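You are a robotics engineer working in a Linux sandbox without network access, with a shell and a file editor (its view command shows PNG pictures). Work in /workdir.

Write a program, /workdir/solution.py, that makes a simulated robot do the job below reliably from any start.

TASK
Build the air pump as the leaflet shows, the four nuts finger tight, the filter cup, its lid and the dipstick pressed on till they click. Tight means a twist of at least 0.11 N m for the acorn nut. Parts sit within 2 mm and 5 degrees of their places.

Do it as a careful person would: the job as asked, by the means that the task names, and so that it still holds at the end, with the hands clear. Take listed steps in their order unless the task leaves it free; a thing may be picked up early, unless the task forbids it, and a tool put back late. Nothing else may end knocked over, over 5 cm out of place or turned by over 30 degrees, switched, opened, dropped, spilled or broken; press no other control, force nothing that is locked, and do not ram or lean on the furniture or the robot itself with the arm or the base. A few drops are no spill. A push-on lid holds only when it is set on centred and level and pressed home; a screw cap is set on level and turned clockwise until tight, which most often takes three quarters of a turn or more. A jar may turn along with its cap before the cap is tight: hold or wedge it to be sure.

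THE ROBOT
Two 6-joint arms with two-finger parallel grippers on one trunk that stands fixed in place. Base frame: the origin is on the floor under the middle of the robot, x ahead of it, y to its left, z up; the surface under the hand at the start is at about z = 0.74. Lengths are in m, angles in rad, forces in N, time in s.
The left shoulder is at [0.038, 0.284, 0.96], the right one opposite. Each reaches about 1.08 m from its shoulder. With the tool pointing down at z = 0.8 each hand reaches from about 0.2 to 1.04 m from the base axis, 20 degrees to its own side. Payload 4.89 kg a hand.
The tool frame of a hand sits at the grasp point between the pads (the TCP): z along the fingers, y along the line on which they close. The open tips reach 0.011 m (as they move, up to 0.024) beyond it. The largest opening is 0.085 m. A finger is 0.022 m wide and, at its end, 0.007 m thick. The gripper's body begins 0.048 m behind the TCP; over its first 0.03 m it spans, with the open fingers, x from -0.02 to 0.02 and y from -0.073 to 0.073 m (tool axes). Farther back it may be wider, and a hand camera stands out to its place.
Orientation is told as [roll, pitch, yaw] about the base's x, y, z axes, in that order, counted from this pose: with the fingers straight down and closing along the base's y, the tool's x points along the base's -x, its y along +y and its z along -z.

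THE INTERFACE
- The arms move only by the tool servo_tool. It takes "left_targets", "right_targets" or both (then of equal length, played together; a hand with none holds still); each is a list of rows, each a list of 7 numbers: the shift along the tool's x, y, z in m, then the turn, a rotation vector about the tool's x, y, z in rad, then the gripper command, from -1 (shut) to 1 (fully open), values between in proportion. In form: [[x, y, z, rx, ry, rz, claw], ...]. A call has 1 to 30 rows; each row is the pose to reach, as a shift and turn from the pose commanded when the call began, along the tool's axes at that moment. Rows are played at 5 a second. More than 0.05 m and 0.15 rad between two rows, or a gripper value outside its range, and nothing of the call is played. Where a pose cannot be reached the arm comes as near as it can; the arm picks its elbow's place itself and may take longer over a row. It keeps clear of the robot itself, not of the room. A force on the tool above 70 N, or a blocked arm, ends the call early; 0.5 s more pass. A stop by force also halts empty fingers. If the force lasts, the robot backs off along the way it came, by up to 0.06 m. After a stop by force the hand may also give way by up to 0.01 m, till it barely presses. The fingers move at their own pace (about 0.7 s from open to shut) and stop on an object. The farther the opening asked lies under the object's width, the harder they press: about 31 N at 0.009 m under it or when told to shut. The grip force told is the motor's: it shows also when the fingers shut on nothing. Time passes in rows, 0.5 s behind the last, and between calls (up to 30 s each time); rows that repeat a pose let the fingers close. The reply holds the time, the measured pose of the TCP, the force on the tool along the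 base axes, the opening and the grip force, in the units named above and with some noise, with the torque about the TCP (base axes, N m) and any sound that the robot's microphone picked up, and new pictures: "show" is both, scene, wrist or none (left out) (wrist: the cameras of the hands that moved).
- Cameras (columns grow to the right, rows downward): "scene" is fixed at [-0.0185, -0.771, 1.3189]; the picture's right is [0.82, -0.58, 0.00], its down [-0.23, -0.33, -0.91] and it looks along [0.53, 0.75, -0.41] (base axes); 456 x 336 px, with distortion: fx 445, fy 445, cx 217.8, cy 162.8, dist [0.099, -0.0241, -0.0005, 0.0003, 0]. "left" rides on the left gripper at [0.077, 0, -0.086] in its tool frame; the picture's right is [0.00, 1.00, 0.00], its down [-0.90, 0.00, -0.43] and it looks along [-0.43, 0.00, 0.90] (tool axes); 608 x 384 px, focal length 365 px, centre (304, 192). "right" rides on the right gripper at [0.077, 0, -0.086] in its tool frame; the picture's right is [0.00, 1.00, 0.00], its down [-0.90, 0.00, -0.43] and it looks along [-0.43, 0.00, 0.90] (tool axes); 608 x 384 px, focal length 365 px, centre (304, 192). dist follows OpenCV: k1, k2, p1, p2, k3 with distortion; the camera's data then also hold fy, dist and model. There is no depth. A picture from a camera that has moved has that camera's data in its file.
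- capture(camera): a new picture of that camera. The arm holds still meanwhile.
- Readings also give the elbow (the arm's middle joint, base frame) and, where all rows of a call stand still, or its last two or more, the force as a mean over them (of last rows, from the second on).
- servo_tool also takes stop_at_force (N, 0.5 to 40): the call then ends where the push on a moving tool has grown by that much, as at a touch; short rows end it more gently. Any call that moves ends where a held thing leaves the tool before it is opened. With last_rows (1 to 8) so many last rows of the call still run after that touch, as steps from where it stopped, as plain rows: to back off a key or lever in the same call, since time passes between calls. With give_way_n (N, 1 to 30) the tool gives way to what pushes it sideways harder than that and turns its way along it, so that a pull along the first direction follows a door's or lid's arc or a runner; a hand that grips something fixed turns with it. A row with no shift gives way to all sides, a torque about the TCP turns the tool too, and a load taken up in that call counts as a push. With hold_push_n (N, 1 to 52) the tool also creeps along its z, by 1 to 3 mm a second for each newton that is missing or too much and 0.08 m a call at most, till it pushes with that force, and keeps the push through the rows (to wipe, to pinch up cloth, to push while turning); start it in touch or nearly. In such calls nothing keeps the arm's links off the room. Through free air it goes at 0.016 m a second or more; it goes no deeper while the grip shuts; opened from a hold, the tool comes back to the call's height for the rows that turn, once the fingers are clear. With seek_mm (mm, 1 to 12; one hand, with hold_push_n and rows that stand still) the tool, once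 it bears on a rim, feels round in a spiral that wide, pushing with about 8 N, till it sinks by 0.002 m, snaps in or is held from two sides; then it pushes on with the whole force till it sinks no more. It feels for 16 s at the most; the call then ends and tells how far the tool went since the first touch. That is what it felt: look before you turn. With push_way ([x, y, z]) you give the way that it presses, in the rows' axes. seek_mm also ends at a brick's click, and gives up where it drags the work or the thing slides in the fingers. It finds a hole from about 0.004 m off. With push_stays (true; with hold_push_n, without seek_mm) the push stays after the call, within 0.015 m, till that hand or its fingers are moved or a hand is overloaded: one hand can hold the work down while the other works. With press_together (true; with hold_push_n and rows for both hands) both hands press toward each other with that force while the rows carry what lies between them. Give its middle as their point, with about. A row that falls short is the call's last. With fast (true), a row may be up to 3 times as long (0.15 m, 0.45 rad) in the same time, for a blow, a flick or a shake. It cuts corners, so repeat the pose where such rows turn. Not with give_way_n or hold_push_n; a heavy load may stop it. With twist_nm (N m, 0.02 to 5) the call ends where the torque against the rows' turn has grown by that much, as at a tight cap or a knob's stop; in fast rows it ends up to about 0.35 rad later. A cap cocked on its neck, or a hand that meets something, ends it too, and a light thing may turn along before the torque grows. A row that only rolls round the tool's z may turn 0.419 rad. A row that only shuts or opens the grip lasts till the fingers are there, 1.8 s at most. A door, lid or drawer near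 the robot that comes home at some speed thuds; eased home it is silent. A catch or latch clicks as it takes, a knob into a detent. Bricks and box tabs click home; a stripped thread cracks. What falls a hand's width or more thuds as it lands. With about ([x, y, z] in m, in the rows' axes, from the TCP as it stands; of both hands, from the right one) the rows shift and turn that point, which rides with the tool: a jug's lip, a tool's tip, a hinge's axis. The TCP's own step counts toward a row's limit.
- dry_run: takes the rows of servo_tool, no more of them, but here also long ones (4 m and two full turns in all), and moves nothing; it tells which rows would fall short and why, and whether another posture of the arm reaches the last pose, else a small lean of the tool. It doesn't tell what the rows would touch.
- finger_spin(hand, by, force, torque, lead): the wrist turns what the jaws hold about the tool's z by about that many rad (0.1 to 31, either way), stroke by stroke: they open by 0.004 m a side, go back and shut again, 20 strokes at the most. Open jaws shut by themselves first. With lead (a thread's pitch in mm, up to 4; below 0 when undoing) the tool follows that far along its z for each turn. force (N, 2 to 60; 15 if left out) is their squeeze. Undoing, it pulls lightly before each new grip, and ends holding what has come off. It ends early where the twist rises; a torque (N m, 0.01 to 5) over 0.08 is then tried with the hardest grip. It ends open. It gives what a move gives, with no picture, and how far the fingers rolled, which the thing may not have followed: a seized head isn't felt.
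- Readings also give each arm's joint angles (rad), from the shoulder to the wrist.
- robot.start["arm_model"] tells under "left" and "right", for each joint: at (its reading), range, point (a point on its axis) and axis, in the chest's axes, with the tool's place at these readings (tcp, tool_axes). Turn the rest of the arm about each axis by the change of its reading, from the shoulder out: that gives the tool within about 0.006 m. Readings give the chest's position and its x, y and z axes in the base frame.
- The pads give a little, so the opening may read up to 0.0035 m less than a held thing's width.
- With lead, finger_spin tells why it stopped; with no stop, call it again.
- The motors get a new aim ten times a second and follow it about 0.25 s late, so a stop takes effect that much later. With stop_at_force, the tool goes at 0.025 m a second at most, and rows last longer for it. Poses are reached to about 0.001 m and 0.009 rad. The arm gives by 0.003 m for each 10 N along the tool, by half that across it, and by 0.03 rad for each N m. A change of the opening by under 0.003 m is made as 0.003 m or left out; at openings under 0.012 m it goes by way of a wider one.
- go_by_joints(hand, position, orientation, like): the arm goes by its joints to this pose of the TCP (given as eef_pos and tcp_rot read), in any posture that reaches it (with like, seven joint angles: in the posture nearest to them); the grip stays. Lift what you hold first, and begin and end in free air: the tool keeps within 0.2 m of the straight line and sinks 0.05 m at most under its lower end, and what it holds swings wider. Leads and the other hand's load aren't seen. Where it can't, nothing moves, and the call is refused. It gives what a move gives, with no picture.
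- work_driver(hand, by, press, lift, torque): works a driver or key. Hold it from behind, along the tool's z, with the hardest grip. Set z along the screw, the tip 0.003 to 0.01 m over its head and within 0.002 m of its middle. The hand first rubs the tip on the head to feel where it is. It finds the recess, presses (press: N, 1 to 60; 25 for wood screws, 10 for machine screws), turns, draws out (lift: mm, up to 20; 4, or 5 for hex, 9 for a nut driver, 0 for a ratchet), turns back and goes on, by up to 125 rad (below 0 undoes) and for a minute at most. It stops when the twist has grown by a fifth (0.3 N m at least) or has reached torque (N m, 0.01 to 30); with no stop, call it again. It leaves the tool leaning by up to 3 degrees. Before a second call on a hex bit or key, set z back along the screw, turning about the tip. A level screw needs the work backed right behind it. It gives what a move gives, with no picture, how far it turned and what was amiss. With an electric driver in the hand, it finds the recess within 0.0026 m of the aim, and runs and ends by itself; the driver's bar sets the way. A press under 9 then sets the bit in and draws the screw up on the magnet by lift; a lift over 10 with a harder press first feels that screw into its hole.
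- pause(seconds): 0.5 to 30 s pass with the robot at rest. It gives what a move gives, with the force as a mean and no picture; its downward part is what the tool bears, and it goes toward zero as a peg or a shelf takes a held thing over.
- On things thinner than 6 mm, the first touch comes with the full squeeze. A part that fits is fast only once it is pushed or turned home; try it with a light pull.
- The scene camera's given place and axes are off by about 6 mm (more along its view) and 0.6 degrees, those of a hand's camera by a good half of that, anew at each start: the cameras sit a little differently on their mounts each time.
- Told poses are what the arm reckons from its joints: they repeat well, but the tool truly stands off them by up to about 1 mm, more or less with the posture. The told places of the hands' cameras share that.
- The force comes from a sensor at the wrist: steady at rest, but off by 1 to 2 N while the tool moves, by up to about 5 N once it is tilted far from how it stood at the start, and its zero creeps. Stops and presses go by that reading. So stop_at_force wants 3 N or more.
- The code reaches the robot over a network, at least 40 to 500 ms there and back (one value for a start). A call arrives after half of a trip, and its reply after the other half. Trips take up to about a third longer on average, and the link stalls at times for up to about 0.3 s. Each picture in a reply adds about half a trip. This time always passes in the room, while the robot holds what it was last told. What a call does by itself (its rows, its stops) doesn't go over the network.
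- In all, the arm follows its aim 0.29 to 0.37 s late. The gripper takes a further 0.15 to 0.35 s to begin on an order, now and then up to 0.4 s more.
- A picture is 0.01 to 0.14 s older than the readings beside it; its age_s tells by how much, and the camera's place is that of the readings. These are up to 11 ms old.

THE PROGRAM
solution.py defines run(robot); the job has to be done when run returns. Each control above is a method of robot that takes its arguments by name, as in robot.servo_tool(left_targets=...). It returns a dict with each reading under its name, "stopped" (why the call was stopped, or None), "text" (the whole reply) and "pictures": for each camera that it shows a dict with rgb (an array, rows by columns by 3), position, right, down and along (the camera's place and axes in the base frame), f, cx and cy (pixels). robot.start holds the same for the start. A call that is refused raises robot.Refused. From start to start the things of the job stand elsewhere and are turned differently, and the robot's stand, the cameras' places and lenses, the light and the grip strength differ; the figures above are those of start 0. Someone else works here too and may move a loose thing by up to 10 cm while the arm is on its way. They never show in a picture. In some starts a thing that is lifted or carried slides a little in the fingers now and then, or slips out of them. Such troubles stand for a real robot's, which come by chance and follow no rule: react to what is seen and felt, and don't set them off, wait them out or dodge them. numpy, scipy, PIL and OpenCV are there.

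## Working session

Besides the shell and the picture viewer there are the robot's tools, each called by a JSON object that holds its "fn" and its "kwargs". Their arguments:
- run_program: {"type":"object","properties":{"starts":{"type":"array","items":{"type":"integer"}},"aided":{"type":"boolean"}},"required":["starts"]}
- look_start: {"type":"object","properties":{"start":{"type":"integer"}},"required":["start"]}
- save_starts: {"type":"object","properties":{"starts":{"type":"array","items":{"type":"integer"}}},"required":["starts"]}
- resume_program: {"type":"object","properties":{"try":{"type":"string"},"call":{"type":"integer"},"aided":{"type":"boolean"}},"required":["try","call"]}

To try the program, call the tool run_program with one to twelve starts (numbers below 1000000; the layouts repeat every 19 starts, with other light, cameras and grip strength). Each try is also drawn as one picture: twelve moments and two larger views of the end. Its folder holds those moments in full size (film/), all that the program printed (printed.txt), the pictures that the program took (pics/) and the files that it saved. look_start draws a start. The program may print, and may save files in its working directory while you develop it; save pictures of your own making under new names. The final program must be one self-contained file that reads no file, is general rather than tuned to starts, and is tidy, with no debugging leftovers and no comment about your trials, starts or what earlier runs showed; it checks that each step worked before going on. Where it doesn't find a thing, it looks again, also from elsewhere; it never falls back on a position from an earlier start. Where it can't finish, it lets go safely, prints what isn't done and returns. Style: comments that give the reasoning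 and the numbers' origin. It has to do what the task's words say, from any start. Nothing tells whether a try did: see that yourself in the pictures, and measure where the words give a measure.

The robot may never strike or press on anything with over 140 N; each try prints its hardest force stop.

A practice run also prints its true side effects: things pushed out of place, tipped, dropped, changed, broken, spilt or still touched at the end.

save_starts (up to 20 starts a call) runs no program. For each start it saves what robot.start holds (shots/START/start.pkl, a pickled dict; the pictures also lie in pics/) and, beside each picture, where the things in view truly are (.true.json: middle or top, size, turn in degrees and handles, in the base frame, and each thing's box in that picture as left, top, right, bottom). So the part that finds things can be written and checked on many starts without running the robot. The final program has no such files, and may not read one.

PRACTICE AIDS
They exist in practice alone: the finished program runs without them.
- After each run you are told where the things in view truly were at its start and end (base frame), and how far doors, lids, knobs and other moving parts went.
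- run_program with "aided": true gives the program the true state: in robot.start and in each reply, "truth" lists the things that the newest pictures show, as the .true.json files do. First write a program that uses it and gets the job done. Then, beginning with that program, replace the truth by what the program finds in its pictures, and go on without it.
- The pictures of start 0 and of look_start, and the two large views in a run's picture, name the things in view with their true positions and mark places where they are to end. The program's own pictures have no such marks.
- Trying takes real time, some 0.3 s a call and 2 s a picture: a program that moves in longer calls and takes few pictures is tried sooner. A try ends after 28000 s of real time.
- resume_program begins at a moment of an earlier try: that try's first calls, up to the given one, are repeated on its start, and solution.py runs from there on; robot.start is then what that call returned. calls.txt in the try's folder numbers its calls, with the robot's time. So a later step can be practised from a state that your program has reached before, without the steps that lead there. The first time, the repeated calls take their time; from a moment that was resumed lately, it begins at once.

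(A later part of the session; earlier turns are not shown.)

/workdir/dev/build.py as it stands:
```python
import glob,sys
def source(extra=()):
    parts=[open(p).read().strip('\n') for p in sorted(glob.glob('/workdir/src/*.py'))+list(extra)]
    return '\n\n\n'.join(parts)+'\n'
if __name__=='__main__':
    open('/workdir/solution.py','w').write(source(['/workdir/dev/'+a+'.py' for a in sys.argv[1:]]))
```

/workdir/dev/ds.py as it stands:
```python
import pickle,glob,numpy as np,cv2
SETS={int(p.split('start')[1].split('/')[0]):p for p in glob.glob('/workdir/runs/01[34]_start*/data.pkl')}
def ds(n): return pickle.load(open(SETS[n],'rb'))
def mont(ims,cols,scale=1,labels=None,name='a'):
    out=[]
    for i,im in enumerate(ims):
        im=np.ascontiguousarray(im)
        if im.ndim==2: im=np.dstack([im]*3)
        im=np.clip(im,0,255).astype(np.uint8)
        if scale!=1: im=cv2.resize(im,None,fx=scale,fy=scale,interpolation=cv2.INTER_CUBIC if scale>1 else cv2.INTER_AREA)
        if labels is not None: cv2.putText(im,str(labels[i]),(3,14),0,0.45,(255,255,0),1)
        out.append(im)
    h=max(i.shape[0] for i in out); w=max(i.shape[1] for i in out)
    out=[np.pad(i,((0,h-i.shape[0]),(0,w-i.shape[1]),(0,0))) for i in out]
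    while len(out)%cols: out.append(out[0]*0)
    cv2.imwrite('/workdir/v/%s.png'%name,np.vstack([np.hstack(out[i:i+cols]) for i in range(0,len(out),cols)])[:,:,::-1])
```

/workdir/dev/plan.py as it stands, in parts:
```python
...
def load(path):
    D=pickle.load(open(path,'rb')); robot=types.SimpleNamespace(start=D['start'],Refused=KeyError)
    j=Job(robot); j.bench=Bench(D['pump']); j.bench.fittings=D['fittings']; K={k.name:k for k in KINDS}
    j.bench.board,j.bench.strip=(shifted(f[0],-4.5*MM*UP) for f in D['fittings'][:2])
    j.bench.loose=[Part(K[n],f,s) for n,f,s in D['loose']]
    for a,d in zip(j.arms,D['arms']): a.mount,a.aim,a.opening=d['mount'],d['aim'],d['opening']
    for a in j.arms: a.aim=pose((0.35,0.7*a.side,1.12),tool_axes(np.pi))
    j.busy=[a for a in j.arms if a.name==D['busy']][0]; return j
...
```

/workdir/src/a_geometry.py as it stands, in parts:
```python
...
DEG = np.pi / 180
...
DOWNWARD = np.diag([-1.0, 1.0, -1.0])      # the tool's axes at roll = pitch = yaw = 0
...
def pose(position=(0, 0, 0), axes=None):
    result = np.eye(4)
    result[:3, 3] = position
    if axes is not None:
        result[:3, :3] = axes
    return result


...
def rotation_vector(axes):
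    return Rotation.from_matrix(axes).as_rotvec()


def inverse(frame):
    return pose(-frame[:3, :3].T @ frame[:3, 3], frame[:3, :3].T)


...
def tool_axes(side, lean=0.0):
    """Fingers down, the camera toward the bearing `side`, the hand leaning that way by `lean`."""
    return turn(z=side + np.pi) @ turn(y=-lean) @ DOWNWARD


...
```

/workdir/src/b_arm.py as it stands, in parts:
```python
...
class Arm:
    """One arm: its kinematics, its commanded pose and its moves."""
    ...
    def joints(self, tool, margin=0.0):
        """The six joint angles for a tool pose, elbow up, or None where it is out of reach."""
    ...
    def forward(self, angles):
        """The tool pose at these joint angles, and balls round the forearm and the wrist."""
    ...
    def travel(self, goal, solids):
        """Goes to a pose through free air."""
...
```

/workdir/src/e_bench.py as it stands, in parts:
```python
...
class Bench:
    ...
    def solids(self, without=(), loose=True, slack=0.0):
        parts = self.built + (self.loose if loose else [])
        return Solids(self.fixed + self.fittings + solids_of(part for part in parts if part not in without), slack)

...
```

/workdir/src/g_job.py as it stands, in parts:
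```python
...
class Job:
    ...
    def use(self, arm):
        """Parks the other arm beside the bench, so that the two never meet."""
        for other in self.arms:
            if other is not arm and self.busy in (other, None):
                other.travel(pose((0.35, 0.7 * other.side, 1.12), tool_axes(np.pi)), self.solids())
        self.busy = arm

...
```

```bash
cd /workdir; ls -a runs/027_start168 | head -20; grep -B6 -A2 "fell short" runs/027_start153/log.txt | grep "choose\|fell" | cut -c1-200; grep -n "fell short\|choose" runs/027_start168/log.txt | grep -B1 "fell" | cut -c1-200; sed -n '/^ *1610.7 choose/,/^ *1636/p' runs/027_start168/log.txt | cut -c1-200;  sed -n '/^ *1204.2/,/^ *1213/p' runs/027_start168/log.txt | cut -c1-200; python3 -c "
import pickle
D=pickle.load(open('runs/027_start168/bench.pkl','rb')); s=D['start']; print(s['chest position'], s['arm_model']['right'])"
```

```text
.
..
bench.pkl
calls.txt
film
film.png
log.txt
pics
pics.pkl
printed.txt
solution.py
states.pkl
 1183.6   ! put_down Mishap the right hand fell short
 1459.2   ! put_down Mishap the right hand fell short
479: 2170.3 choose right  straight=False cost 7.8 open 28 pick [ -98.2 -125.3   24. ] side-1 lean54 place [ -89.2 -180.9   24.3] side-70 lean36 
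481: 2186.2   ! settle Mishap the right hand fell short
--
498: 2231.0 choose right  straight=False cost 10.9 open 22 pick [ -89.9 -126.1   24. ] side-1 lean54 place [ -89.2 -180.9   24.3] side-70 lean36 
500: 2246.8   ! settle Mishap the right hand fell short
--
506: 2256.6 choose right  straight=False cost 13.5 open 22 pick [ -89.5 -126.1   24.5] side-1 lean54 place [ -89.  -181.5   25.1] side-70 lean36 
508: 2264.2   ! settle Mishap the right hand fell short
 1610.7 choose right  straight=False cost 7.9 open 28 pick [ -67.1 -226.4   24. ] side-0 lean54 place [ -35.3 -233.5   24.3] side-30 lean36 
 1633.3 ease F[-0.1  1.1 -5.1] at [ -98.8 -225.5   56.7] 
 1634.8 grip ask 34.1 gap 33.9 force 0 
 1636.3 recover ok 
 1204.2 update #81 [ -56.7 -247.6    7. ] yaw-45 tilt90.0 score 0.77 err[0.3 0.2 0.4] tilt90 
 1205.8 settle left [-0.2  0.2 -0. ] 
 1207.7 feel True by 13.3 -> [ -39.  -230.2   32.3] F[ 0.9 -0.9  2.1] 
 1209.2 ease F[ 1.1 -0.9  1.2] at [ -39.1 -230.1   32.4] 
 1210.9 grip ask 34.4 gap 34.5 force 0 
 1212.4 recover ok 
 1212.4 choose right  straight=False cost 8.4 open 28 pick [ -40.9 -232.    26.8] side-135 lean45 place [ -67.1 -215.1   22.2] side150 lean45 
 1218.3 update #82 [ -56.9 -247.3    7. ] yaw-45 tilt90.0 score 0.85 err[0.1 0.6 0.4] tilt90 
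 1218.3 choose right  straight=False cost 8.4 open 28 pick [ -41.2 -231.7   26.8] side-135 lean45 place [ -67.1 -215.1   22.2] side150 lean45 
 1229.8 update #83 [ -56.8 -247.3    7. ] yaw-45 tilt90.0 score 0.83 err[0.2 0.7 0.4] tilt90 
 1232.8 settle left [-0.1  0.4 -0.5] 
 1234.6 feel False by 13.8 -> [ -40.9 -231.2   27.4] F[ 0.8 -1.3  1.8] 
 1236.3 grip ask 6.2 gap 15.9 force 25 
 1247.5 in_fingers #84 moved(tool) [-0.3  0.  -0. ] rot [ 0.   0.1 -0. ] support 0.38 (was 0.27) err[-1.8  2.5 -0.1] tilt3 
 1253.0 settle left [ 0.  -0.5 -1.2] 
 1254.5 feel True by 20.0 -> [ -67.8 -214.    37.9] F[ 0.2 -0.7  4.4] 
 1257.0 grip ask 22.9 gap 23.2 force 0 
 1258.4 put_down [ -50. -225.    0.] yaw-120 tilt0.0 
 1258.4 choose right  straight=True cost 0.2 open 26 pick [ -50.  -225.    27.5] side180 lean0 place [-19.5 -31.  212.6] side-180 lean0 
 1264.5   ! update Mishap the acorn nut is not where it was
 1276.8 ease F[-0.8  1.5 -5. ] at [ -31.3 -252.6   75.4] 
 1278.5 grip ask 29.2 gap 29.3 force 0 
 1279.9 recover ok 
 1279.9 choose left  straight=False cost 8.4 open 28 pick [ -64.3 -192.7   27.1] side110 lean36 place [-163.1 -116.2   21. ] side-110 lean54 
 1300.5 update #86 [ -56.9 -212.9    7. ] yaw20 tilt90.0 score 0.73 err[-0.5  0.3  0.4] tilt90 
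 1300.5 choose left  straight=False cost 7.8 open 28 pick [ -64.3 -193.2   27.1] side110 lean36 place [-163.1 -116.2   21. ] side-110 lean54 
 1308.0 update #87 [ -57.  -212.9    7. ] yaw20 tilt90.0 score 0.64 err[-0.5  0.4  0.4] tilt90 
 1313.6 settle left [-0.2  0.3  0.6] 
 1315.5 feel False by 13.3 -> [ -64.1 -192.9   26.8] F[-1.1  2.9 -0.4] 
 1317.2 grip ask 6.2 gap 15.9 force 29 
 1329.1 in_fingers #88 moved(tool) [0.4 0.  0. ] rot [ 0.  -0.1  0. ] support 0.76 (was 0.65) err[0.3 0.6 0.7] tilt0 
 1333.4 settle left [ 0.2 -0.2 -0.5] 
 1335.6 feel True by 20.0 -> [-163.3 -116.    22.8] F[-2.7  1.  -2.3] 
 1338.0 grip ask 22.9 gap 23.2 force 0 
 1339.3 put_down [-170. -135.    0.] yaw160 tilt0.0 
 1339.3 choose left  straight=True cost 0.3 open 26 pick [-170.  -135.    27.5] side100 lean0 place [-19.5 -31.  212.6] side120 lean0 
 1344.8 update #89 [-170.  -134.9    0. ] yaw-20 tilt0.0 score 0.77 err[-0.1 -0.1  0.3] tilt0 
 1344.8 choose left  straight=True cost 0.3 open 26 pick [-170.  -134.9   27.5] side100 lean0 place [-19.5 -31.  212.6] side120 lean0 
 1353.6 update #90 [-170.2 -134.8    0. ] yaw-21 tilt0.0 score 0.78 err[-0.3  0.   0.3] tilt0 
 1355.3 settle left [ 0.   0.1 -0.3] 
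 1357.4 feel False by 19.9 -> [-170.4 -134.6   27.1] F[-0.8  0.7  0.4] 
 1359.4 grip ask 4.0 gap 13.9 force 27 
 1366.9 bring at [-19.6 -30.9 229.6] side120 lean0 
 1368.4 in_fingers #91 moved(tool) [-0.1 -0.1 -0.1] rot [-0.   0.6 -0. ] support 0.71 (was 0.65) err[-39.8 -62.4  16.8] tilt0 
 1370.0 settle left [ 0.1  0.4 -0.2] 
 1372.0 feel True by 19.0 -> [-19.9 -31.  220.5] F[-1.1  0.7  0.7] 
 1372.0 lower True lacking 8.3 goal over seat 0.0 
 1435.2 note left stopped=None heard=None rolled=17.802 at [-20.5 -30.9 217.9] gap 22.3 
 1497.4 note left stopped=None heard=None rolled=15.708 at [-19.2 -31.2 215.3] gap 22.3 
 1532.3 note left stopped=the twist at the wrist rose to the torque asked for heard=None rolled=3.979 at [-19.4 -31.2 214.9] gap 22.3 
 1534.3 screw_on True 
 1538.0 seen_on #92 off [-0.4  0.2  1. ] tilt 0.6 seat:err[-39.6 -62.1  -0.6] tilt0 
 1538.0 ===== acorn nut calls 453
 1538.0 choose right  straight=False cost 8.1 open 28 pick [ -77.9 -223.9   27.1] side176 lean36 place [ -65. -230.   21.] side90 lean54 
 1555.3 update #93 [ -56. -225.    7.] yaw86 tilt90.0 score 0.80 err[1.  0.5 0.4] tilt90 
 1555.3 choose right  straight=False cost 7.5 open 28 pick [ -77.  -223.7   27.1] side176 lean36 place [ -65. -230.   21.] side90 lean54 
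 1562.7 update #94 [ -59.2 -224.8    7. ] yaw85 tilt90.0 score 0.54 err[-2.1  0.9  0.4] tilt90 
 1567.1 settle left [-0.2  0.1  0.3] 
 1569.0 feel False by 13.3 -> [ -80.3 -223.2   27.2] F[ 0.6 -0.2 -0.2] 
 1570.9 note right stopped=stopped in row 1 (right hand): the held thing left the tool; the commanded pose is now the measured one heard=None rolled=None at [ -80.  -223.4   26.7] gap 6.1 
 1570.9 grip ask 6.2 gap 6.1 force 0 
 1582.1 ease F[-0.9  0.3 -0.4] at [ -80.  -223.1   24.5] 
 1584.3 grip ask 12.1 gap 11.9 force 0 
 1585.8 recover ok 
 1585.8 choose right  straight=False cost 7.8 open 28 pick [ -83.4 -222.8   24. ] side-5 lean54 place [ -59.2 -225.9   24.3] side-70 lean36 
 1591.4   ! update Mishap the acorn nut is not where it was
 1603.3 ease F[-0.7  0.5 -5.7] at [ -34.5 -220.2   72.6] 
 1605.0 grip ask 17.9 gap 18.0 force 0 
 1606.5 recover ok 
 1606.5 choose right  straight=False cost 7.9 open 28 pick [ -66.9 -226.4   24. ] side-0 lean54 place [ -35.3 -233.5   24.3] side-30 lean36 
 1610.7 update #96 [ -42.7 -226.4    7. ] yaw90 tilt90.0 score 0.86 err[-0.7  0.5  0.4] tilt90 
 1610.7 choose right  straight=False cost 7.9 open 28 pick [ -67.1 -226.4   24. ] side-0 lean54 place [ -35.3 -233.5   24.3] side-30 lean36 
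 1633.3 ease F[-0.1  1.1 -5.1] at [ -98.8 -225.5   56.7] 
 1634.8 grip ask 34.1 gap 33.9 force 0 
 1636.3 recover ok 
 1636.3 choose right  straight=False cost 9.9 open 28 pick [ -63.7 -226.4   27.1] side180 lean36 place [ -50. -245.   21.] side90 lean54 
 1641.6 update #97 [ -41.5 -226.2    7. ] yaw90 tilt90.0 score 0.87 err[0.5 0.6 0.4] tilt90 
 1641.6 choose right  straight=False cost 9.9 open 28 pick [ -62.4 -226.3   27.1] side-180 lean36 place [ -50. -245.   21.] side90 lean54 
 1651.0 update #98 [ -44.6 -226.2    7. ] yaw90 tilt90.0 score 0.56 err[-2.6  0.6  0.4] tilt90 
 1652.7 settle left [-0.4 -0.1  0.1] 
 1654.6 feel False by 13.3 -> [ -66.  -226.4   26.5] F[ 0.2 -0.3 -0.5] 
 1657.1 grip ask 6.2 gap 10.7 force 15 
 1658.1 note right stopped=stopped in row 1 (right hand): the held thing left the tool; the commanded pose is now the measured one heard=None rolled=None at [ -65.3 -226.4   33. ] gap 5.5 
 1669.6 ease F[-0.7  0.7 -5.8] at [ -64.1 -226.3   26.9] 
 1671.1 grip ask 11.5 gap 11.6 force 0 
 1672.6 recover ok 
 1672.6 trace from [ -64.1 -226.3   26.9]
 1678.3 recognise #[99] acorn nut [ -31.4 -227.5    7. ] yaw90 tilt90.0 0.84 err[-0.4 -0.6  0.4] tilt90 
 1678.3 trace False 
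 1678.3 choose right  straight=False cost 9.9 open 28 pick [ -52.3 -227.4   27.1] side180 lean36 place [ -50. -230.   21.] side90 lean54 
 1682.6 update #100 [ -31.2 -227.3    7. ] yaw90 tilt90.0 score 0.85 err[-0.2 -0.4  0.4] tilt90 
 1682.6 choose right  straight=False cost 9.9 open 28 pick [ -52.1 -227.3   27.1] side-180 lean36 place [ -50. -230.   21.] side90 lean54 
 1688.8 update #101 [ -31.2 -227.3    7. ] yaw90 tilt90.0 score 0.64 err[-0.2 -0.3  0.4] tilt90 
 1690.5 settle left [-0.5  0.   0.2] 
 1692.4 feel False by 13.3 -> [ -52.  -227.4   26.7] F[ 0.1 -0.3 -0.3] 
 1694.7 note right stopped=stopped in row 1 (right hand): the held thing left the tool; the commanded pose is now the measured one heard=None rolled=None at [ -53.  -227.1   28.6] gap 5.2 
 1694.7 grip ask 6.2 gap 5.2 force 0 
 1705.2 ease F[-1.3  0.5 -1.5] at [ -52.8 -226.7   26.2] 
 1707.3 grip ask 11.2 gap 10.7 force 0 
 1709.0 recover ok 
 1709.0 choose right  straight=False cost 10.3 open 28 pick [ -55.5 -227.1   24. ] side-0 lean54 place [ -35.3 -218.5   24.3] side-30 lean36 
 1714.6 update #102 [ -18.4 -227.7    7. ] yaw90 tilt90.0 score 0.87 err[-0.4  0.2  0.4] tilt90 
 1714.6 choose right  straight=False cost 10.3 open 28 pick [ -42.7 -227.7   24. ] side-0 lean54 place [ -35.3 -218.5   24.3] side-30 lean36 
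 1736.4 ease F[ 0.4  0.4 -5.9] at [ -74.7 -227.3   57.5] 
 1738.1 grip ask 34.1 gap 33.9 force 0 
 1739.7 recover ok 
 1739.7 choose right  straight=False cost 12.2 open 28 pick [ -39.4 -227.7   27.1] side180 lean36 place [ -50. -230.   21.] side90 lean54 
 1744.8 update #103 [ -17.6 -227.5    7. ] yaw90 tilt90.0 score 0.87 err[0.4 0.4 0.4] tilt90 
 1744.8 choose right  straight=False cost 12.2 open 28 pick [ -38.5 -227.4   27.1] side180 lean36 place [ -50. -230.   21.] side90 lean54 
 1754.4 update #104 [ -20.8 -227.5    7. ] yaw90 tilt90.0 score 0.54 err[-2.8  0.5  0.4] tilt90 
 1756.0 settle left [ 0.1 -0.3 -0.1] 
 1758.0 feel False by 13.3 -> [ -41.3 -227.    27.2] F[ 0.2 -0.5 -0.3] 
 1760.9 note right stopped=stopped in row 1 (right hand): the held thing left the tool; the commanded pose is now the measured one heard=None rolled=None at [ -42.8 -227.5   28.8] gap 10.7 
 1760.9 grip ask 6.2 gap 10.7 force 0 
 1771.9   ! put_down Mishap the acorn nut has slipped out of the fingers
 1773.6 ease F[ 0.1  0.2 -0.2] at [ -50.  -231.5   37.3] 
 1775.3 grip ask 12.1 gap 11.9 force 0 
 1776.8 recover ok 
 1776.8 trace from [ -50.  -231.5   37.3]
 1781.5 recognise #[106] acorn nut [ -10.6 -227.7    7. ] yaw91 tilt90.0 0.87 err[-0.6  0.   0.4] tilt90 
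 1781.5 trace False 
 1781.5 choose right  straight=False cost 12.3 open 28 pick [ -31.6 -228.1   27.1] side-179 lean36 place [ -43.2 -213.8   21. ] side110 lean54 
 1786.9 update #107 [ -10.3 -227.4    7. ] yaw91 tilt90.0 score 0.86 err[-0.3  0.3  0.4] tilt90 
 1786.9 choose right  straight=False cost 12.3 open 28 pick [ -31.3 -227.7   27.1] side-179 lean36 place [ -43.2 -213.8   21. ] side110 lean54 
 1793.4 update #108 [ -10.4 -227.4    7. ] yaw91 tilt90.0 score 0.72 err[-0.4  0.4  0.4] tilt90 
 1795.2 settle left [ 0.   0.1 -0.4] 
 1797.1 feel False by 13.3 -> [ -31.8 -227.7   26.8] F[ 0.  -0.2 -0.2] 
 1799.3 note right stopped=stopped in row 1 (right hand): the held thing left the tool; the commanded pose is now the measured one heard=None rolled=None at [ -31.6 -227.8   27. ] gap 2.3 
 1799.3 grip ask 6.2 gap 2.3 force 0 
 1800.8 ease F[ 0.9 -1.5  1. ] at [ -31.6 -227.8   27.1] 
 1802.3 grip ask 11.2 gap 11.3 force 0 
 1803.8 recover ok 
 1803.8 choose right  straight=False cost 12.7 open 28 pick [ -34.8 -227.7   24. ] side1 lean54 place [ -35.3 -203.5   24.3] side-30 lean36 
 1809.3 update #109 [   3.3 -227.6    7. ] yaw92 tilt90.0 score 0.86 err[-0.7  0.   0.4] tilt90 
 1809.3 choose right  straight=False cost 12.3 open 28 pick [ -17.7 -228.2   27.1] side-178 lean36 place [ -43.2 -213.8   21. ] side110 lean54 
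 1815.3 update #110 [   2.7 -227.6    7. ] yaw91 tilt90.0 score 0.66 err[-1.3  0.1  0.4] tilt90 
 1817.1 settle left [-0.3  0.1  0.3] 
 1819.0 feel False by 13.3 -> [ -18.2 -228.3   26.9] F[ 0.1 -0.7 -0.4] 
 1820.9 note right stopped=stopped in row 1 (right hand): the held thing left the tool; the commanded pose is now the measured one heard=None rolled=None at [ -17.5 -227.7   26. ] gap 6.4 
 1820.9 grip ask 6.2 gap 6.4 force 0 
 1822.4 ease F[ 1.2 -1.6  1.4] at [ -17.5 -227.6   26. ] 
 1824.2 grip ask 12.4 gap 12.5 force 0 
 1825.7 recover ok 
 1825.7 choose right  straight=False cost 11.2 open 28 pick [ -19.5 -228.1   26.8] side1 lean45 place [ -88.2 -183.6   22.2] side-70 lean45 
 1831.3 update #111 [  16.3 -227.2    7. ] yaw91 tilt90.0 score 0.84 err[-0.7  0.6  0.4] tilt90 
 1831.3 choose right  straight=False cost 11.1 open 28 pick [  -5.8 -227.4   26.8] side1 lean45 place [ -50.  -259.8   22.2] side-90 lean45 
 1842.7 update #112 [  16.5 -226.9    7. ] yaw91 tilt90.0 score 0.76 err[-0.5  0.7  0.4] tilt90 
 1845.7 settle left [0.1 0.1 0.3] 
 1847.6 feel False by 13.8 -> [  -5.9 -228.1   26.8] F[ 0.1  0.  -1. ] 
 1849.3 grip ask 6.2 gap 14.5 force 18 
 1850.5 note right stopped=stopped in row 1 (right hand): the held thing left the tool; the commanded pose is now the measured one heard=None rolled=None at [  -5.5 -227.4   51.2] gap 2.3 
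 1852.1 ease F[ 1.5 -1.2  0.5] at [  -5.4 -227.8   51.4] 
 1853.8 grip ask 12.1 gap 11.9 force 0 
 1855.3 recover ok 
 1855.3 trace from [  -5.4 -227.8   51.4]
 1859.6 recognise #[113] acorn nut [  21.5 -227.8    7. ] yaw90 tilt90.0 0.74 err[1.5 0.1 0.4] tilt90 
 1859.6 trace False 
 1859.6 choose right  straight=False cost 10.2 open 28 pick [  -2.8 -227.7   24. ] side-0 lean54 place [ -35.3 -188.5   24.3] side-30 lean36 
 1864.7 update #114 [  21.2 -227.7    7. ] yaw90 tilt90.0 score 0.75 err[1.2 0.2 0.4] tilt90 
 1864.7 choose right  straight=False cost 10.4 open 28 pick [  -3.9 -227.7   24.5] side0 lean54 place [ -34.8 -188.8   25.1] side-30 lean36 
 1871.4 update #115 [  20.  -227.5    7. ] yaw90 tilt90.0 score 0.72 err[-0.   0.4  0.4] tilt90 
 1874.4 settle left [ 0.1 -0.5  0.4] 
 1876.3 feel False by 14.2 -> [  -5.2 -227.7   24.4] F[ 0.3 -0.3 -0.3] 
 1878.2 grip ask 6.2 gap 15.9 force 27 
 1888.7 in_fingers #116 moved(tool) [-0.4 -0.2 -0.1] rot [-0.  -0.4 -0. ] support 0.74 (was 0.61) err[ 1.  -0.7  0.6] tilt1 
 1890.3 settle left [-0.1 -0.4 -0.2] 
 1892.6 feel True by 20.0 -> [ -34.3 -188.7   25.5] F[ 0.3  0.3 -0.4] 
 1894.3 grip ask 22.9 gap 23.2 force 0 
 1895.6 put_down [ -50. -180.    0.] yaw60 tilt0.0 
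 1895.6 choose right  straight=True cost 0.1 open 26 pick [ -50.  -180.    27.5] side-120 lean0 place [ 19.5 -31.  212.6] side-120 lean0 
 1900.3 update #117 [ -50.8 -179.2    0. ] yaw1 tilt0.0 score 0.72 err[1.2 0.7 0.3] tilt0 
 1900.3 choose right  straight=True cost 0.1 open 26 pick [ -50.8 -179.2   27.5] side-119 lean0 place [ 19.5 -31.  212.6] side-120 lean0 
 1906.3 update #118 [ -50.8 -179.2    0. ] yaw-0 tilt0.0 score 0.77 err[1.1 0.7 0.3] tilt0 
 1908.0 settle left [-0.4 -0.1  0. ] 
 1910.1 feel False by 19.9 -> [ -50.5 -179.    27.5] F[ 0.  -0.5 -0.3] 
 1911.8 grip ask 4.0 gap 13.9 force 26 
 1916.9 bring at [ 19.7 -30.7 230. ] side-120 lean0 
< truncated lines 204-247 >
... #129 [ -73.8 -125.6    7. ] yaw89 tilt90.0 score 0.85 err[-0.9  0.4  0.4] tilt90 
 2170.3 choose right  straight=False cost 7.8 open 28 pick [ -98.2 -125.3   24. ] side-1 lean54 place [ -89.2 -180.9   24.3] side-70 lean36 
 2184.5 update #130 [ -73.9 -125.2    7. ] yaw91 tilt90.0 score 0.71 err[-0.9  0.6  0.4] tilt90 
 2186.2   ! settle Mishap the right hand fell short
 2187.7 ease F[0.6 0.6 0.6] at [-127.2 -125.4   44.9] 
 2189.4 grip ask 34.1 gap 33.9 force 0 
 2190.9 recover ok 
 2190.9 choose right  straight=False cost 9.7 open 28 pick [ -94.8 -125.4   27.1] side-179 lean36 place [ -88.2 -183.8   21. ] side110 lean54 
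 2196.1 update #131 [ -72.8 -125.6    7. ] yaw89 tilt90.0 score 0.85 err[0.2 0.4 0.4] tilt90 
 2196.1 choose right  straight=False cost 9.7 open 28 pick [ -93.8 -125.4   27.1] side179 lean36 place [ -88.2 -183.8   21. ] side110 lean54 
 2206.9 update #132 [ -74.6 -125.5    7. ] yaw89 tilt90.0 score 0.57 err[-1.6  0.6  0.4] tilt90 
 2212.6 settle left [-0.2  0.6  0.4] 
 2214.5 feel False by 13.3 -> [ -95.5 -125.2   27.1] F[ 0.4 -0.6 -0.5] 
 2217.0 grip ask 6.2 gap 4.1 force 6 
 2220.0 note right stopped=stopped in row 1 (right hand): the held thing left the tool; the commanded pose is now the measured one heard=None rolled=None at [ -96.3 -125.5   29.9] gap 2.9 
 2221.5 ease F[0.4 0.6 0.3] at [ -96.2 -125.5   29.9] 
 2223.2 grip ask 12.4 gap 12.5 force 0 
 2224.7 recover ok 
 2224.7 choose right  straight=False cost 10.2 open 28 pick [ -98.9 -124.9   24. ] side-1 lean54 place [ -89.2 -180.9   24.3] side-70 lean36 
 2231.0 update #133 [ -65.6 -126.6    7. ] yaw89 tilt90.0 score 0.88 err[-0.6  0.5  0.4] tilt90 
 2231.0 choose right  straight=False cost 10.9 open 22 pick [ -89.9 -126.1   24. ] side-1 lean54 place [ -89.2 -180.9   24.3] side-70 lean36 
 2245.1 update #134 [ -65.6 -126.3    7. ] yaw90 tilt90.0 score 0.67 err[-0.7  0.6  0.4] tilt90 
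 2246.8   ! settle Mishap the right hand fell short
 2248.3 ease F[0.8 0.5 0.5] at [-120.4 -125.7   45.8] 
 2250.0 grip ask 28.3 gap 28.4 force 0 
 2251.6 recover ok 
 2251.6 choose right  straight=False cost 13.4 open 22 pick [ -89.9 -126.2   24. ] side-0 lean54 place [ -89.2 -180.9   24.3] side-70 lean36 
 2256.6 update #135 [ -64.4 -126.6    7. ] yaw89 tilt90.0 score 0.84 err[0.6 0.5 0.4] tilt90 
 2256.6 choose right  straight=False cost 13.5 open 22 pick [ -89.5 -126.1   24.5] side-1 lean54 place [ -89.  -181.5   25.1] side-70 lean36 
 2262.4 update #136 [ -65.4 -126.5    7. ] yaw88 tilt90.0 score 0.58 err[-0.4  0.8  0.4] tilt90 
 2264.2   ! settle Mishap the right hand fell short
 2265.7 ease F[0.2 0.3 0.5] at [-117.  -125.1   44.4] 
 2267.4 grip ask 28.3 gap 28.4 force 0 
 2268.9 recover ok 
 2268.9 choose right  straight=False cost 3.5 open 22 pick [ -79.9 -125.9   27.5] side178 lean0 place [ -95.  -160.    27.5] side90 lean0 [2.2s]
 2276.1 update #137 [ -64.3 -126.5    7. ] yaw89 tilt90.0 score 0.86 err[0.7 0.7 0.4] tilt90 
 2276.1 choose right  straight=False cost 3.6 open 22 pick [ -78.8 -126.1   27.5] side179 lean0 place [ -95.  -160.    27.5] side90 lean0 [2.2s]
 2288.4 update #138 [ -64.8 -126.4    7. ] yaw89 tilt90.0 score 0.72 err[0.2 0.7 0.4] tilt90 
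 2290.0 settle left [-0.1 -0.3 -0.1] 
 2292.0 feel False by 14.0 -> [ -79.  -125.9   27.2] F[-0.3 -0.7 -0.3] 
 2293.8 grip ask 6.2 gap 15.9 force 24 
 2300.8 in_fingers #139 moved(tool) [ 0.4 -0.  -0. ] rot [ 0.   0.2 -0. ] support 0.79 (was 0.71) err[-0.   1.1 -0.3] tilt90 
 2302.4 settle left [ 0.   0.3 -0.4] 
 2304.7 feel True by 20.0 -> [ -94.6 -160.8   27.1] F[ 0.1 -0.1  0.5] 
 2306.4 grip ask 22.9 gap 23.2 force 0 
 2307.7 put_down [ -95.  -174.5    7. ] yaw0 tilt90.0 
 2307.7 choose right  straight=False cost 8.1 open 28 pick [ -95.  -153.5   27.1] side90 lean36 place [ -95. -185.   21.] side90 lean54 
 2311.7 update #140 [ -94.9 -175.2    7. ] yaw0 tilt90.0 score 0.80 err[-0.   0.7  0.4] tilt90 
 2311.7 choose right  straight=False cost 8.0 open 28 pick [ -95.1 -154.2   27.1] side90 lean36 place [ -95. -185.   21.] side90 lean54 
 2317.8 update #141 [ -94.6 -175.1    7. ] yaw1 tilt90.0 score 0.71 err[0.1 0.7 0.4] tilt90 
 2323.4 settle left [-0.2  0.5  0.8] 
 2325.3 feel False by 13.3 -> [ -95.6 -153.6   26.7] F[ 1.2 -2.   1.2] 
 2327.2 grip ask 6.2 gap 15.9 force 27 
 2337.0 in_fingers #142 moved(tool) [-0.2 -0.1  0. ] rot [ 0.  -0.6  0. ] support 0.69 (was 0.65) err[-0.3  0.9 -1.9] tilt1 
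 2338.6 settle left [ 0.2 -0.1  0.1] 
 2340.8 feel True by 20.0 -> [ -95.  -184.6   20.9] F[-0.4  1.6 -1.7] 
 2343.2 grip ask 22.9 gap 23.2 force 0 
 2344.5 put_down [ -95. -165.    0.] yaw0 tilt0.0 
 2344.5 choose right  straight=True cost 0.3 open 26 pick [ -95.  -165.    27.5] side180 lean0 place [-19.5  31.  212.6] side-180 lean0 
 2349.4 update #143 [ -94.  -165.1    0. ] yaw-1 tilt0.0 score 0.77 err[-0.1  0.8  0.3] tilt0 
 2349.4 choose right  straight=True cost 0.3 open 26 pick [ -94.  -165.1   27.5] side179 lean0 place [-19.5  31.  212.6] side-180 lean0 
 2354.4 update #144 [ -93.6 -164.9    0. ] yaw-1 tilt0.0 score 0.72 err[0.3 0.9 0.3] tilt0 
 2356.1 settle left [ 0.3 -0.3  0. ] 
 2358.3 feel False by 19.9 -> [ -93.8 -165.1   27.8] F[-0.2 -0.1 -0.4] 
 2360.0 grip ask 4.0 gap 13.9 force 27 
 2367.6 bring at [-19.6  31.  230.4] side180 lean0 
 2369.1 in_fingers #145 moved(tool) [-0.3 -0.  -0. ] rot [-0.  -0.7 -0. ] support 0.64 (was 0.57) err[-0.6  0.6  1. ] tilt0 
 2370.7 settle left [ 0.   0.3 -0.3] 
 2372.5 feel True by 19.1 -> [-20.3  32.  221.7] F[-2.   2.3 -1.7] 
 2372.5 lower True lacking 8.6 goal over seat 0.0 
 2435.7 note right stopped=None heard=None rolled=17.628 at [-19.2  32.6 219. ] gap 22.3 
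 2498.2 note right stopped=None heard=None rolled=15.708 at [-19.7  31.7 216. ] gap 22.3 
 2533.5 note right stopped=the twist at the wrist rose to the torque asked for heard=None rolled=4.433 at [-19.7  31.8 215.1] gap 22.3 
 2534.8 screw_on True 
 2538.3 seen_on #146 off [-0.2 -0.1  0.8] tilt 0.7 seat:err[-0.6 -0.1 -0.6] tilt0 
 2538.3 ===== filter cup calls 768
 2538.3 choose right  straight=True cost 0.5 open 55 pick [-165.1  -43.9   23.3] side-135 lean0 place [  0.5   3.8 206.8] side-90 lean0 
 2544.0 update #147 [-165.1  -43.1    0. ] yaw0 tilt0.0 score 0.78 truth - 
 2544.0 choose right  straight=True cost 0.5 open 55 pick [-165.1  -43.1   23.3] side-135 lean0 place [  0.5   3.8 206.8] side-90 lean0 
 2548.7 update #148 [-165.1  -43.     0. ] yaw0 tilt0.0 score 0.79 truth - 
 2554.3 settle left [ 0.1  1.  -0.6] 
 2556.6 feel False by 20.5 -> [-164.9  -43.5   23.6] F[ 0.  -0.8 -0.5] 
 2558.3 grip ask 33.0 gap 42.9 force 25 
 2567.7 bring at [  0.4   3.6 221.7] side-90 lean0 [1.2s]
 2569.7 in_fingers #149 moved(tool) [-0.5  0.   0.4] rot [0.  1.7 0. ] support 0.66 (was 0.50) truth - 
 2572.7 settle left [-0.4  0.  -0.1] 
 2574.8 feel True by 16.1 -> [  0.4   3.1 212.6] F[-0.7 -0.1 -0.4] 
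 2574.8 lower True lacking 5.0 goal over seat 0.0 
 2577.2 play {'hold_push_n': 14} F[-5.5 -1.3 14.1] at [  0.2   3.9 207.2] right joints allow a turn about the tool's z of: [4.014, -1.92] 
 2579.5 play {'hold_push_n': 23} F[-4.4  0.2 22.5] at [  0.2   3.8 205.6] right joints allow a turn about the tool's z of: [4.014, -1.92] 
 2581.8 play {'hold_push_n': 34} F[-5.5 -1.1 33. ] at [  0.2   3.8 205.5] right joints allow a turn about the tool's z of: [4.014, -1.92] 
 2593.2 ease F[1.3 1.7 2.6] at [  0.    3.6 205.9] 
 2595.0 grip ask 49.9 gap 49.9 force 0 
 2603.0 feel True by 20.0 -> [  1.3   3.8 227.1] F[-0.3 -1.   0.3] 
 2605.4 play {'hold_push_n': 14} F[-2.  -2.8 15. ] at [  1.5   3.9 226.5] right joints allow a turn about the tool's z of: [3.665, -2.269] 
 2608.4 note right stopped=None heard=snap rolled=None at [  1.9   3.8 224.4] gap 32.8 
 2608.4 play {'hold_push_n': 23} F[-0.6  0.2 20.3] at [  1.9   3.8 224.4] right joints allow a turn about the tool's z of: [3.665, -2.269] | heard: snap 
 2614.3 note right stopped=stopped in row 1 (right hand): the held thing left the tool; the commanded pose is now the measured one heard=None rolled=None at [  1.1   3.4 226.2] gap 26.1 
 2615.8 ease F[0.2 0.3 0.6] at [  1.    3.3 225.9] 
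 2617.1 tamp done 
 2620.8 seen_on #150 off [-0.5  1.3 -1.2] tilt 0.8 seat:truth - 
 2620.8 ===== filter element calls 811
 2620.8 choose right  straight=True cost 0.6 open 42 pick [-62.5 -89.6  34.5] side-165 lean9 place [ -2.8   5.1 227. ] side-180 lean9 
 2627.9 update #151 [-59.3 -88.1   0. ] yaw0 tilt0.0 score 0.95 err[0.6 0.8 0.8] tilt0 
 2627.9 choose right  straight=True cost 0.6 open 42 pick [-62.  -88.8  34.5] side-165 lean9 place [ -2.8   5.1 227. ] side-180 lean9 
 2637.7 update #152 [-59.7 -88.2   0. ] yaw0 tilt0.0 score 0.77 err[0.3 0.7 0.8] tilt0 
 2639.3 settle left [0.2 0.4 0.5] 
 2641.4 feel False by 17.3 -> [-61.7 -88.6  34.3] F[ 0.  -0.6 -0.6] 
 2643.1 grip ask 20.0 gap 29.9 force 27 
 2653.8 bring at [ -0.    3.1 243.5] side-90 lean9 [1.7s]
 2655.3 in_fingers #153 moved(tool) [ 0.4 -0.   0.2] rot [ 0.1 -0.2 -0. ] support 0.85 (was 0.52) err[-0.5  0.5 -0. ] tilt0 
 2659.6 settle left [-0.4 -0.3 -0.2] 
 2661.9 feel True by 18.2 -> [  0.5   3.9 227.2] F[ 0.3 -0.1 -0.3] 
 2661.9 lower True lacking -0.1 goal over seat 0.0 
 2663.7 grip ask 36.9 gap 36.8 force 0 
 2668.4 seen_on #154 off [ 0.3 -0.7  0.8] tilt 0.6 seat:err[-0.2  0.   0.3] tilt0 
 2668.4 ===== filter lid calls 831
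 2668.4 choose right  straight=True cost 0.2 open 57 pick [ -20.8 -447.5   33. ] side165 lean0 place [ -0.    5.1 226.5] side-90 lean0 
 2675.4 update #155 [ -21.2 -446.4    0. ] yaw0 tilt0.0 score 0.72 truth - 
 2675.4 choose right  straight=True cost 0.2 open 57 pick [ -21.2 -446.4   33. ] side165 lean0 place [ -0.    5.1 226.5] side-90 lean0 
 2680.6 update #156 [ -21.5 -446.3    0. ] yaw0 tilt0.0 score 0.72 truth - 
 2682.4 settle left [-0.2  0.   0.1] 
 2684.7 feel False by 21.0 -> [ -20.8 -446.1   32.9] F[-0.1 -0.5 -0.4] 
 2686.6 grip ask 34.8 gap 44.7 force 27 
 2701.1 bring at [ -0.    5.7 255.6] side-90 lean0 [1.7s]
 2702.6 in_fingers #157 moved(tool) [ 0.  -0.1  0.1] rot [0.  1.4 0. ] support 0.80 (was 0.58) truth - 
 2706.1 settle left [-0.2  0.4 -0. ] 
 2709.2 feel True by 30.5 -> [  0.3   4.8 227.4] F[ 1.  -0.2  1.5] 
 2709.2 lower True lacking 0.6 goal over seat 0.0 
 2711.5 note right stopped=None heard=snap rolled=None at [ -0.1   5.2 225.9] gap 44.7 
 2711.5 play {'hold_push_n': 14} F[-1.7 -2.5 13.5] at [ -0.1   5.2 225.9] right joints allow a turn about the tool's z of: [4.014, -1.92] | heard: snap 
 2721.4 ease F[ 0.4 -0.   0.8] at [ -0.1   5.2 225.9] 
 2723.8 grip ask 51.7 gap 51.6 force 0 
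 2728.5 seen_on #158 off [-0.2 -0.7 -0.8] tilt 1.2 seat:truth - 
 2728.5 ===== dipstick calls 858
 2728.5 choose right  straight=False cost 4.9 open 32 pick [ -10.5 -355.7   27.3] side-66 lean36 place [ -41.1 -158.9   27.3] side135 lean36 [1.2s]
 2736.7 update #159 [ -27.7 -316.1   10. ] yaw-157 tilt90.0 score 0.76 truth - 
 2736.7 choose right  straight=False cost 4.9 open 32 pick [ -11.1 -355.1   27.3] side-67 lean36 place [ -41.1 -158.9   27.3] side135 lean36 [1.3s]
 2747.0 update #160 [ -26.6 -315.9    4.3] yaw-157 tilt90.0 score 0.70 truth - 
 2748.7 settle left [0.4 0.2 0.1] 
 2751.9 feel True by 39.9 -> [ -10.8 -353.8   25.3] F[ 1.5 -1.5  1.5] 
 2759.2 ease F[ 1.  -0.9  2. ] at [ -10.9 -353.6   25.3] 
 2760.9 grip ask 37.6 gap 37.7 force 0 
 2762.5 recover ok 
 2762.5 choose NONE [ -26.6 -315.9    4.3] yaw-157 tilt90.0 
 2767.9 update #161 [ -27.3 -315.8   10. ] yaw-157 tilt90.0 score 0.83 truth - 
 2767.9 choose right  straight=False cost 5.1 open 32 pick [ -10.6 -354.8   27.3] side113 lean36 place [ -41.1 -158.9   27.3] side-45 lean36 [1.2s]
 2779.2 update #162 [ -27.  -315.5   10. ] yaw-157 tilt90.0 score 0.72 truth - 
 2780.9 settle left [-0.1  0.2  0.1] 
 2784.0 feel False by 39.9 -> [ -10.2 -354.5   27.4] F[ 1.5 -1.7  1.1] 
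 2785.9 grip ask 10.0 gap 20.0 force 27 
 2798.9 in_fingers #163 moved(tool) [-0.1 -0.   0.4] rot [-0.   0.5 -0. ] support 0.66 (was 0.62) truth - 
 2800.6 settle left [-0.2 -0.5  0.6] 
 2802.9 feel True by 20.0 -> [ -40.2 -158.7   26.4] F[0.1 0.4 0.2] 
 2804.7 grip ask 27.0 gap 27.5 force 0 
 2806.2 put_down [ -11.1 -188.9   10. ] yaw45 tilt90.0 
 2806.2 choose right  straight=True cost 6.3 open 32 pick [ -59.4 -140.6   26.9] side135 lean45 place [-69.2   0.   83.5] side0 lean45 
 2811.3 update #164 [ -10.6 -189.9   10. ] yaw45 tilt90.0 score 0.78 truth - 
 2811.3 choose right  straight=True cost 6.3 open 32 pick [ -58.7 -141.4   26.9] side135 lean45 place [-69.2   0.   83.5] side0 lean45 
 2825.1   ! update Mishap the dipstick is not where it was
 2836.8 ease F[ 1.8 -2.   2.3] at [ -76.7 -122.8   56.1] 
 2838.3 grip ask 38.5 gap 38.3 force 0 
 2839.8 recover ok 
 2845.8 recognise #[166] dipstick [ -11.6 -190.8   10. ] yaw45 tilt90.0 0.83 truth - 
 2845.8 choose left  straight=True cost 6.7 open 32 pick [ -59.7 -142.2   26.9] side135 lean45 place [-69.2   0.   83.5] side0 lean45 
 2864.7 update #167 [ -11.6 -190.9   10. ] yaw44 tilt90.0 score 0.82 truth - 
 2864.7 choose left  straight=True cost 6.1 open 32 pick [ -59.4 -142.1   26.9] side134 lean45 place [-69.2   0.   83.5] side0 lean45 
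 2871.5 update #168 [ -11.7 -190.8   10. ] yaw44 tilt90.0 score 0.65 truth - 
 2877.1 settle left [-0.1 -0.6 -0.2] 
 2879.2 feel False by 18.7 -> [ -59.4 -141.5   26.6] F[0.2 3.9 0.2] 
 2880.9 grip ask 10.0 gap 19.7 force 25 
 2892.3 bring at [-68.9   0.1 137. ] side0 lean45 [1.0s]
 2893.8 in_fingers #169 moved(tool) [-1.4  0.   2.1] rot [0.  2.1 0. ] support 0.79 (was 0.45) truth - 
 2895.3 settle left [0.  0.4 0.1] 
 2899.4 feel True by 54.4 -> [-68.7  -0.1  90.7] F[1.5 3.7 0.3] 
 2899.4 lower True lacking 3.6 goal over seat 0.0 
 2901.7 play {'hold_push_n': 14} F[ 3.3  2.9 12.7] at [-68.8  -0.3  86.4] left joints allow a turn about the tool's z of: [0.524, -5.411] 
 2904.0 note left stopped=None heard=snap rolled=None at [-68.6  -0.1  84.3] gap 19.7 
 2904.0 play {'hold_push_n': 23} F[ 0.6  5.8 20.7] at [-68.6  -0.1  84.3] left joints allow a turn about the tool's z of: [0.524, -5.411] | heard: snap 
 2915.2 ease F[ 2.4 -0.8  2.5] at [-68.4   0.   84.4] 
 2917.0 grip ask 26.7 gap 26.7 force 0 
 2922.8 seen_on #170 off [-0.3 -0.2 -2.4] tilt 0.6 seat:truth - 
 2932.5 end, cpu 273 calls 941 pics 171
[-0.0, -0.0, 0.96] {'at': [0.02635, 0.23353, 0.0, 1.41564, 1.64619, 1.57656, 0.02234], 'range': [[-2.96706, 2.96706], [-1.65806, 1.95477], [0.0, 0.0], [0.03491, 2.86234], [-1.15192, 4.76475], [-2.96706, 2.96706], [-3.05433, 3.05433]], 'point': [[0.06, -0.42, 0.0], [0.0564, -0.282, 0.0], [0.0564, -0.282, 0.0], [0.1582, -0.4104, 0.4135], [0.5488, -0.4001, 0.3828], [0.5455, -0.2731, 0.3828], [0.6451, -0.2711, 0.2825]], 'axis': [[0.0, 0.0, 1.0], [-0.0264, 0.9997, 0.0], [0.0, 0.0, 0.0], [-0.0264, 0.9997, 0.0], [0.0264, -0.9997, 0.0], [-0.9996, -0.0264, 0.0031], [-0.0029, -0.0058, -1.0]], 'slides': [False, False, False, False, False, False, False], 'tcp': [0.6447, -0.2719, 0.1404],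 'tool_axes': [[-1.0, -0.004, 0.0029], [-0.004, 1.0, -0.0058], [-0.0029, -0.0058, -1.0]]}
```

```bash
cd /workdir
cat > dev/exp3.py <<'E'
import pickle,random
def run(robot):
    arms=[Arm(robot,'left'),Arm(robot,'right')]; out=[]; rng=np.random.default_rng(int(abs(robot.start['right_eef_pos'][0])*1e4))
    job=Job(robot)
    for arm in job.arms:
        job.use(arm); arm.travel(pose((0.5,0.2*arm.side,1.1),DOWNWARD),job.solids())
        n=0
        while n<250:
            goal=pose((rng.uniform(.2,.8),arm.side*rng.uniform(-.35,.55),rng.choice([.765,.765,.8,.95])),tool_axes(rng.uniform(-np.pi,np.pi),rng.choice([-63,-54,-45,-36,0,36,45,54,63])*DEG))
            a,b=arm.joints(arm.aim),arm.joints(goal)
            if b is None: continue
            poses=[arm.forward(q)[0] for q in np.linspace(a,b,21)[1:]]; back=inverse(arm.aim)
            rows=[[*map(float,(back@t)[:3,3]),*map(float,rotation_vector((back@t)[:3,:3])),1.0] for t in poses]
            try: r=robot.dry_run(**{arm.name+'_targets':rows})
            except robot.Refused as e: r={'text':'REFUSED '+str(e)}
            out.append((arm.name,goal,np.linspace(a,b,21)[1:],{k:v for k,v in r.items() if k not in('truth','pictures')})); n+=1
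    pickle.dump((out,{k:v for k,v in robot.start.items() if k!='pictures'}),open('dry.pkl','wb'))
E
python3 dev/build.py exp3
```

```text
(no output)
```

{"fn": "run_program", "kwargs": {"starts": [170,171], "aided": true}}

```text
start 170: the program ran to its end; ended at 43 s after 505 calls; force stops 0; side effects: none; picture: runs/028_start170/film.png
truly, at the start (base frame, m): base gasket middle [0.479, 0.274, 0.762], turned -99.0 degrees; copper gasket middle [0.379, 0.397, 0.762], turned -93.0 degrees; head gasket middle [0.486, 0.395, 0.762], turned -89.0 degrees; valve plate middle [0.386, 0.285, 0.765], turned -86.0 degrees; finned cylinder middle [0.317, 0.133, 0.77], turned 119.0 degrees; intake valve middle [0.285, -0.146, 0.748], turned 170.0 degrees; outlet valve middle [0.273, -0.045, 0.748], turned -138.0 degrees; cylinder head middle [0.393, 0.511, 0.756], turned 164.0 degrees; stud washer middle [0.485, -0.065, 0.76], turned -90.0 degrees; stud washer middle [0.485, -0.115, 0.76], turned -90.0 degrees; stud washer middle [0.485, -0.165, 0.76], turned -90.0 degrees; stud washer middle [0.485, -0.215, 0.76], turned -90.0 degrees; filter element middle [0.432, -0.178, 0.751], turned 171.0 degrees; acorn nut middle [0.539, -0.217, 0.747], turned 129.0 degrees; acorn nut middle [0.493, -0.002, 0.747], turned 124.0 degrees; filter cup middle [0.304, -0.292, 0.749], turned 149.0 degrees
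truly, at the end (base frame, m): base gasket middle [0.479, 0.274, 0.762], turned -99.0 degrees; copper gasket middle [0.379, 0.397, 0.762], turned -93.0 degrees; head gasket middle [0.486, 0.395, 0.762], turned -89.0 degrees; valve plate middle [0.386, 0.285, 0.765], turned -86.0 degrees; finned cylinder middle [0.317, 0.133, 0.77], turned 119.0 degrees; cylinder head middle [0.393, 0.511, 0.756], turned 164.0 degrees; stud washer middle [0.485, -0.065, 0.76], turned -90.0 degrees; stud washer middle [0.485, -0.115, 0.76], turned -90.0 degrees; stud washer middle [0.485, -0.165, 0.76], turned -90.0 degrees; stud washer middle [0.485, -0.215, 0.76], turned -90.0 degrees; filter element middle [0.432, -0.178, 0.751], turned 171.0 degrees; acorn nut middle [0.42, -0.234, 0.747], turned -148.0 degrees; acorn nut middle [0.539, -0.217, 0.747], turned 129.0 degrees; acorn nut middle [0.448, -0.033, 0.747], turned -167.0 degrees; acorn nut middle [0.493, -0.002, 0.747], turned 124.0 degrees; gear leaflet middle [0.676, -0.14, 0.873], turned 90.0 degrees

start 171: the program ran to its end; ended at 145 s after 504 calls; force stops 0; side effects: none; picture: runs/028_start171/film.png
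truly, at the start (base frame, m): base gasket middle [0.583, 0.282, 0.762], turned -86.0 degrees; copper gasket middle [0.479, 0.388, 0.762], turned -87.0 degrees; head gasket middle [0.568, 0.389, 0.762], turned -83.0 degrees; valve plate middle [0.501, 0.28, 0.765], turned -90.0 degrees; finned cylinder middle [0.364, 0.103, 0.77], turned -92.0 degrees; intake valve middle [0.638, -0.217, 0.748], turned 170.0 degrees; outlet valve middle [0.432, 0.087, 0.748], turned 65.0 degrees; cylinder head middle [0.373, 0.382, 0.756], turned -108.0 degrees; stud washer middle [0.585, -0.065, 0.76], turned -90.0 degrees; stud washer middle [0.585, -0.115, 0.76], turned -90.0 degrees; stud washer middle [0.585, -0.165, 0.76], turned -90.0 degrees; stud washer middle [0.585, -0.215, 0.76], turned -90.0 degrees; filter element middle [0.553, -0.35, 0.751], turned 110.0 degrees; acorn nut middle [0.46, 0.045, 0.747], turned -16.0 degrees; acorn nut middle [0.538, 0.183, 0.747], turned 19.0 degrees; acorn nut middle [0.623, -0.317, 0.747], turned -53.0 degrees
truly, at the end (base frame, m): base gasket middle [0.583, 0.282, 0.762], turned -86.0 degrees; copper gasket middle [0.479, 0.388, 0.762], turned -87.0 degrees; head gasket middle [0.568, 0.389, 0.762], turned -83.0 degrees; valve plate middle [0.501, 0.28, 0.765], turned -90.0 degrees; finned cylinder middle [0.364, 0.103, 0.77], turned -92.0 degrees; intake valve middle [0.638, -0.217, 0.748], turned 170.0 degrees; outlet valve middle [0.432, 0.087, 0.748], turned 65.0 degrees; cylinder head middle [0.373, 0.382, 0.756], turned -108.0 degrees; stud washer middle [0.585, -0.065, 0.76], turned -90.0 degrees; stud washer middle [0.585, -0.115, 0.76], turned -90.0 degrees; stud washer middle [0.585, -0.165, 0.76], turned -90.0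 degrees; stud washer middle [0.585, -0.215, 0.76], turned -90.0 degrees; filter element middle [0.553, -0.35, 0.751], turned 110.0 degrees; acorn nut middle [0.46, 0.045, 0.747], turned -16.0 degrees; acorn nut middle [0.538, 0.183, 0.747], turned 19.0 degrees; acorn nut middle [0.623, -0.317, 0.747], turned -53.0 degrees
```

```bash
cd /workdir/dev; cat > t47.py <<'E'
from env import *
import collections,re
R=[]
for s in (170,171):
    o,st=pickle.load(open('/workdir/runs/028_start%d/dry.pkl'%s,'rb')); R+=o
print(R[0][3])
C=collections.Counter(re.sub(r'[-\d.]+','#',r[3]['text'])[:260] for r in R)
for k,v in C.most_common(9): print(v,k)
E
python3 t47.py | cut -c1-420
```

```text
{'stopped': None, 'text': 'every row is in reach', 'every row is in reach': ''}
911 every row is in reach
13 left hand would fall short: row # (row #: the arm would meet the robot's body; short by # m and # rad; no clear posture reaches the last pose from here; it does with the tool turned by [#, #, #] rad about the base axes)
10 right hand would fall short: row # (row #: joint # at its end (# is at the shoulder); short by # m and # rad; another posture of the arm reaches the last pose)
9 left hand would fall short: row # (row #: joint # at its end (# is at the shoulder); short by # m and # rad; another posture of the arm reaches the last pose)
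7 left hand would fall short: row #, # (row #: the arm would meet the robot's body; short by # m and # rad; no clear posture reaches the last pose from here; it does with the tool turned by [#, #, #] rad about the base axes)
7 right hand would fall short: row # (row #: the arm would meet the robot's body; short by # m and # rad; no clear posture reaches the last pose from here; it does with the tool turned by [#, #, #] rad about the base axes)
6 right hand would fall short: row #, # (row #: the arm would meet the robot's body; short by # m and # rad; no clear posture reaches the last pose from here; it does with the tool turned by [#, #, #] rad about the base axes)
6 right hand would fall short: row #, # (row #: joint # at its end (# is at the shoulder); short by # m and # rad; another posture of the arm reaches the last pose)
5 left hand would fall short: row #, # (row #: joint # at its end (# is at the shoulder); short by # m and # rad; another posture of the arm reaches the last pose)
```

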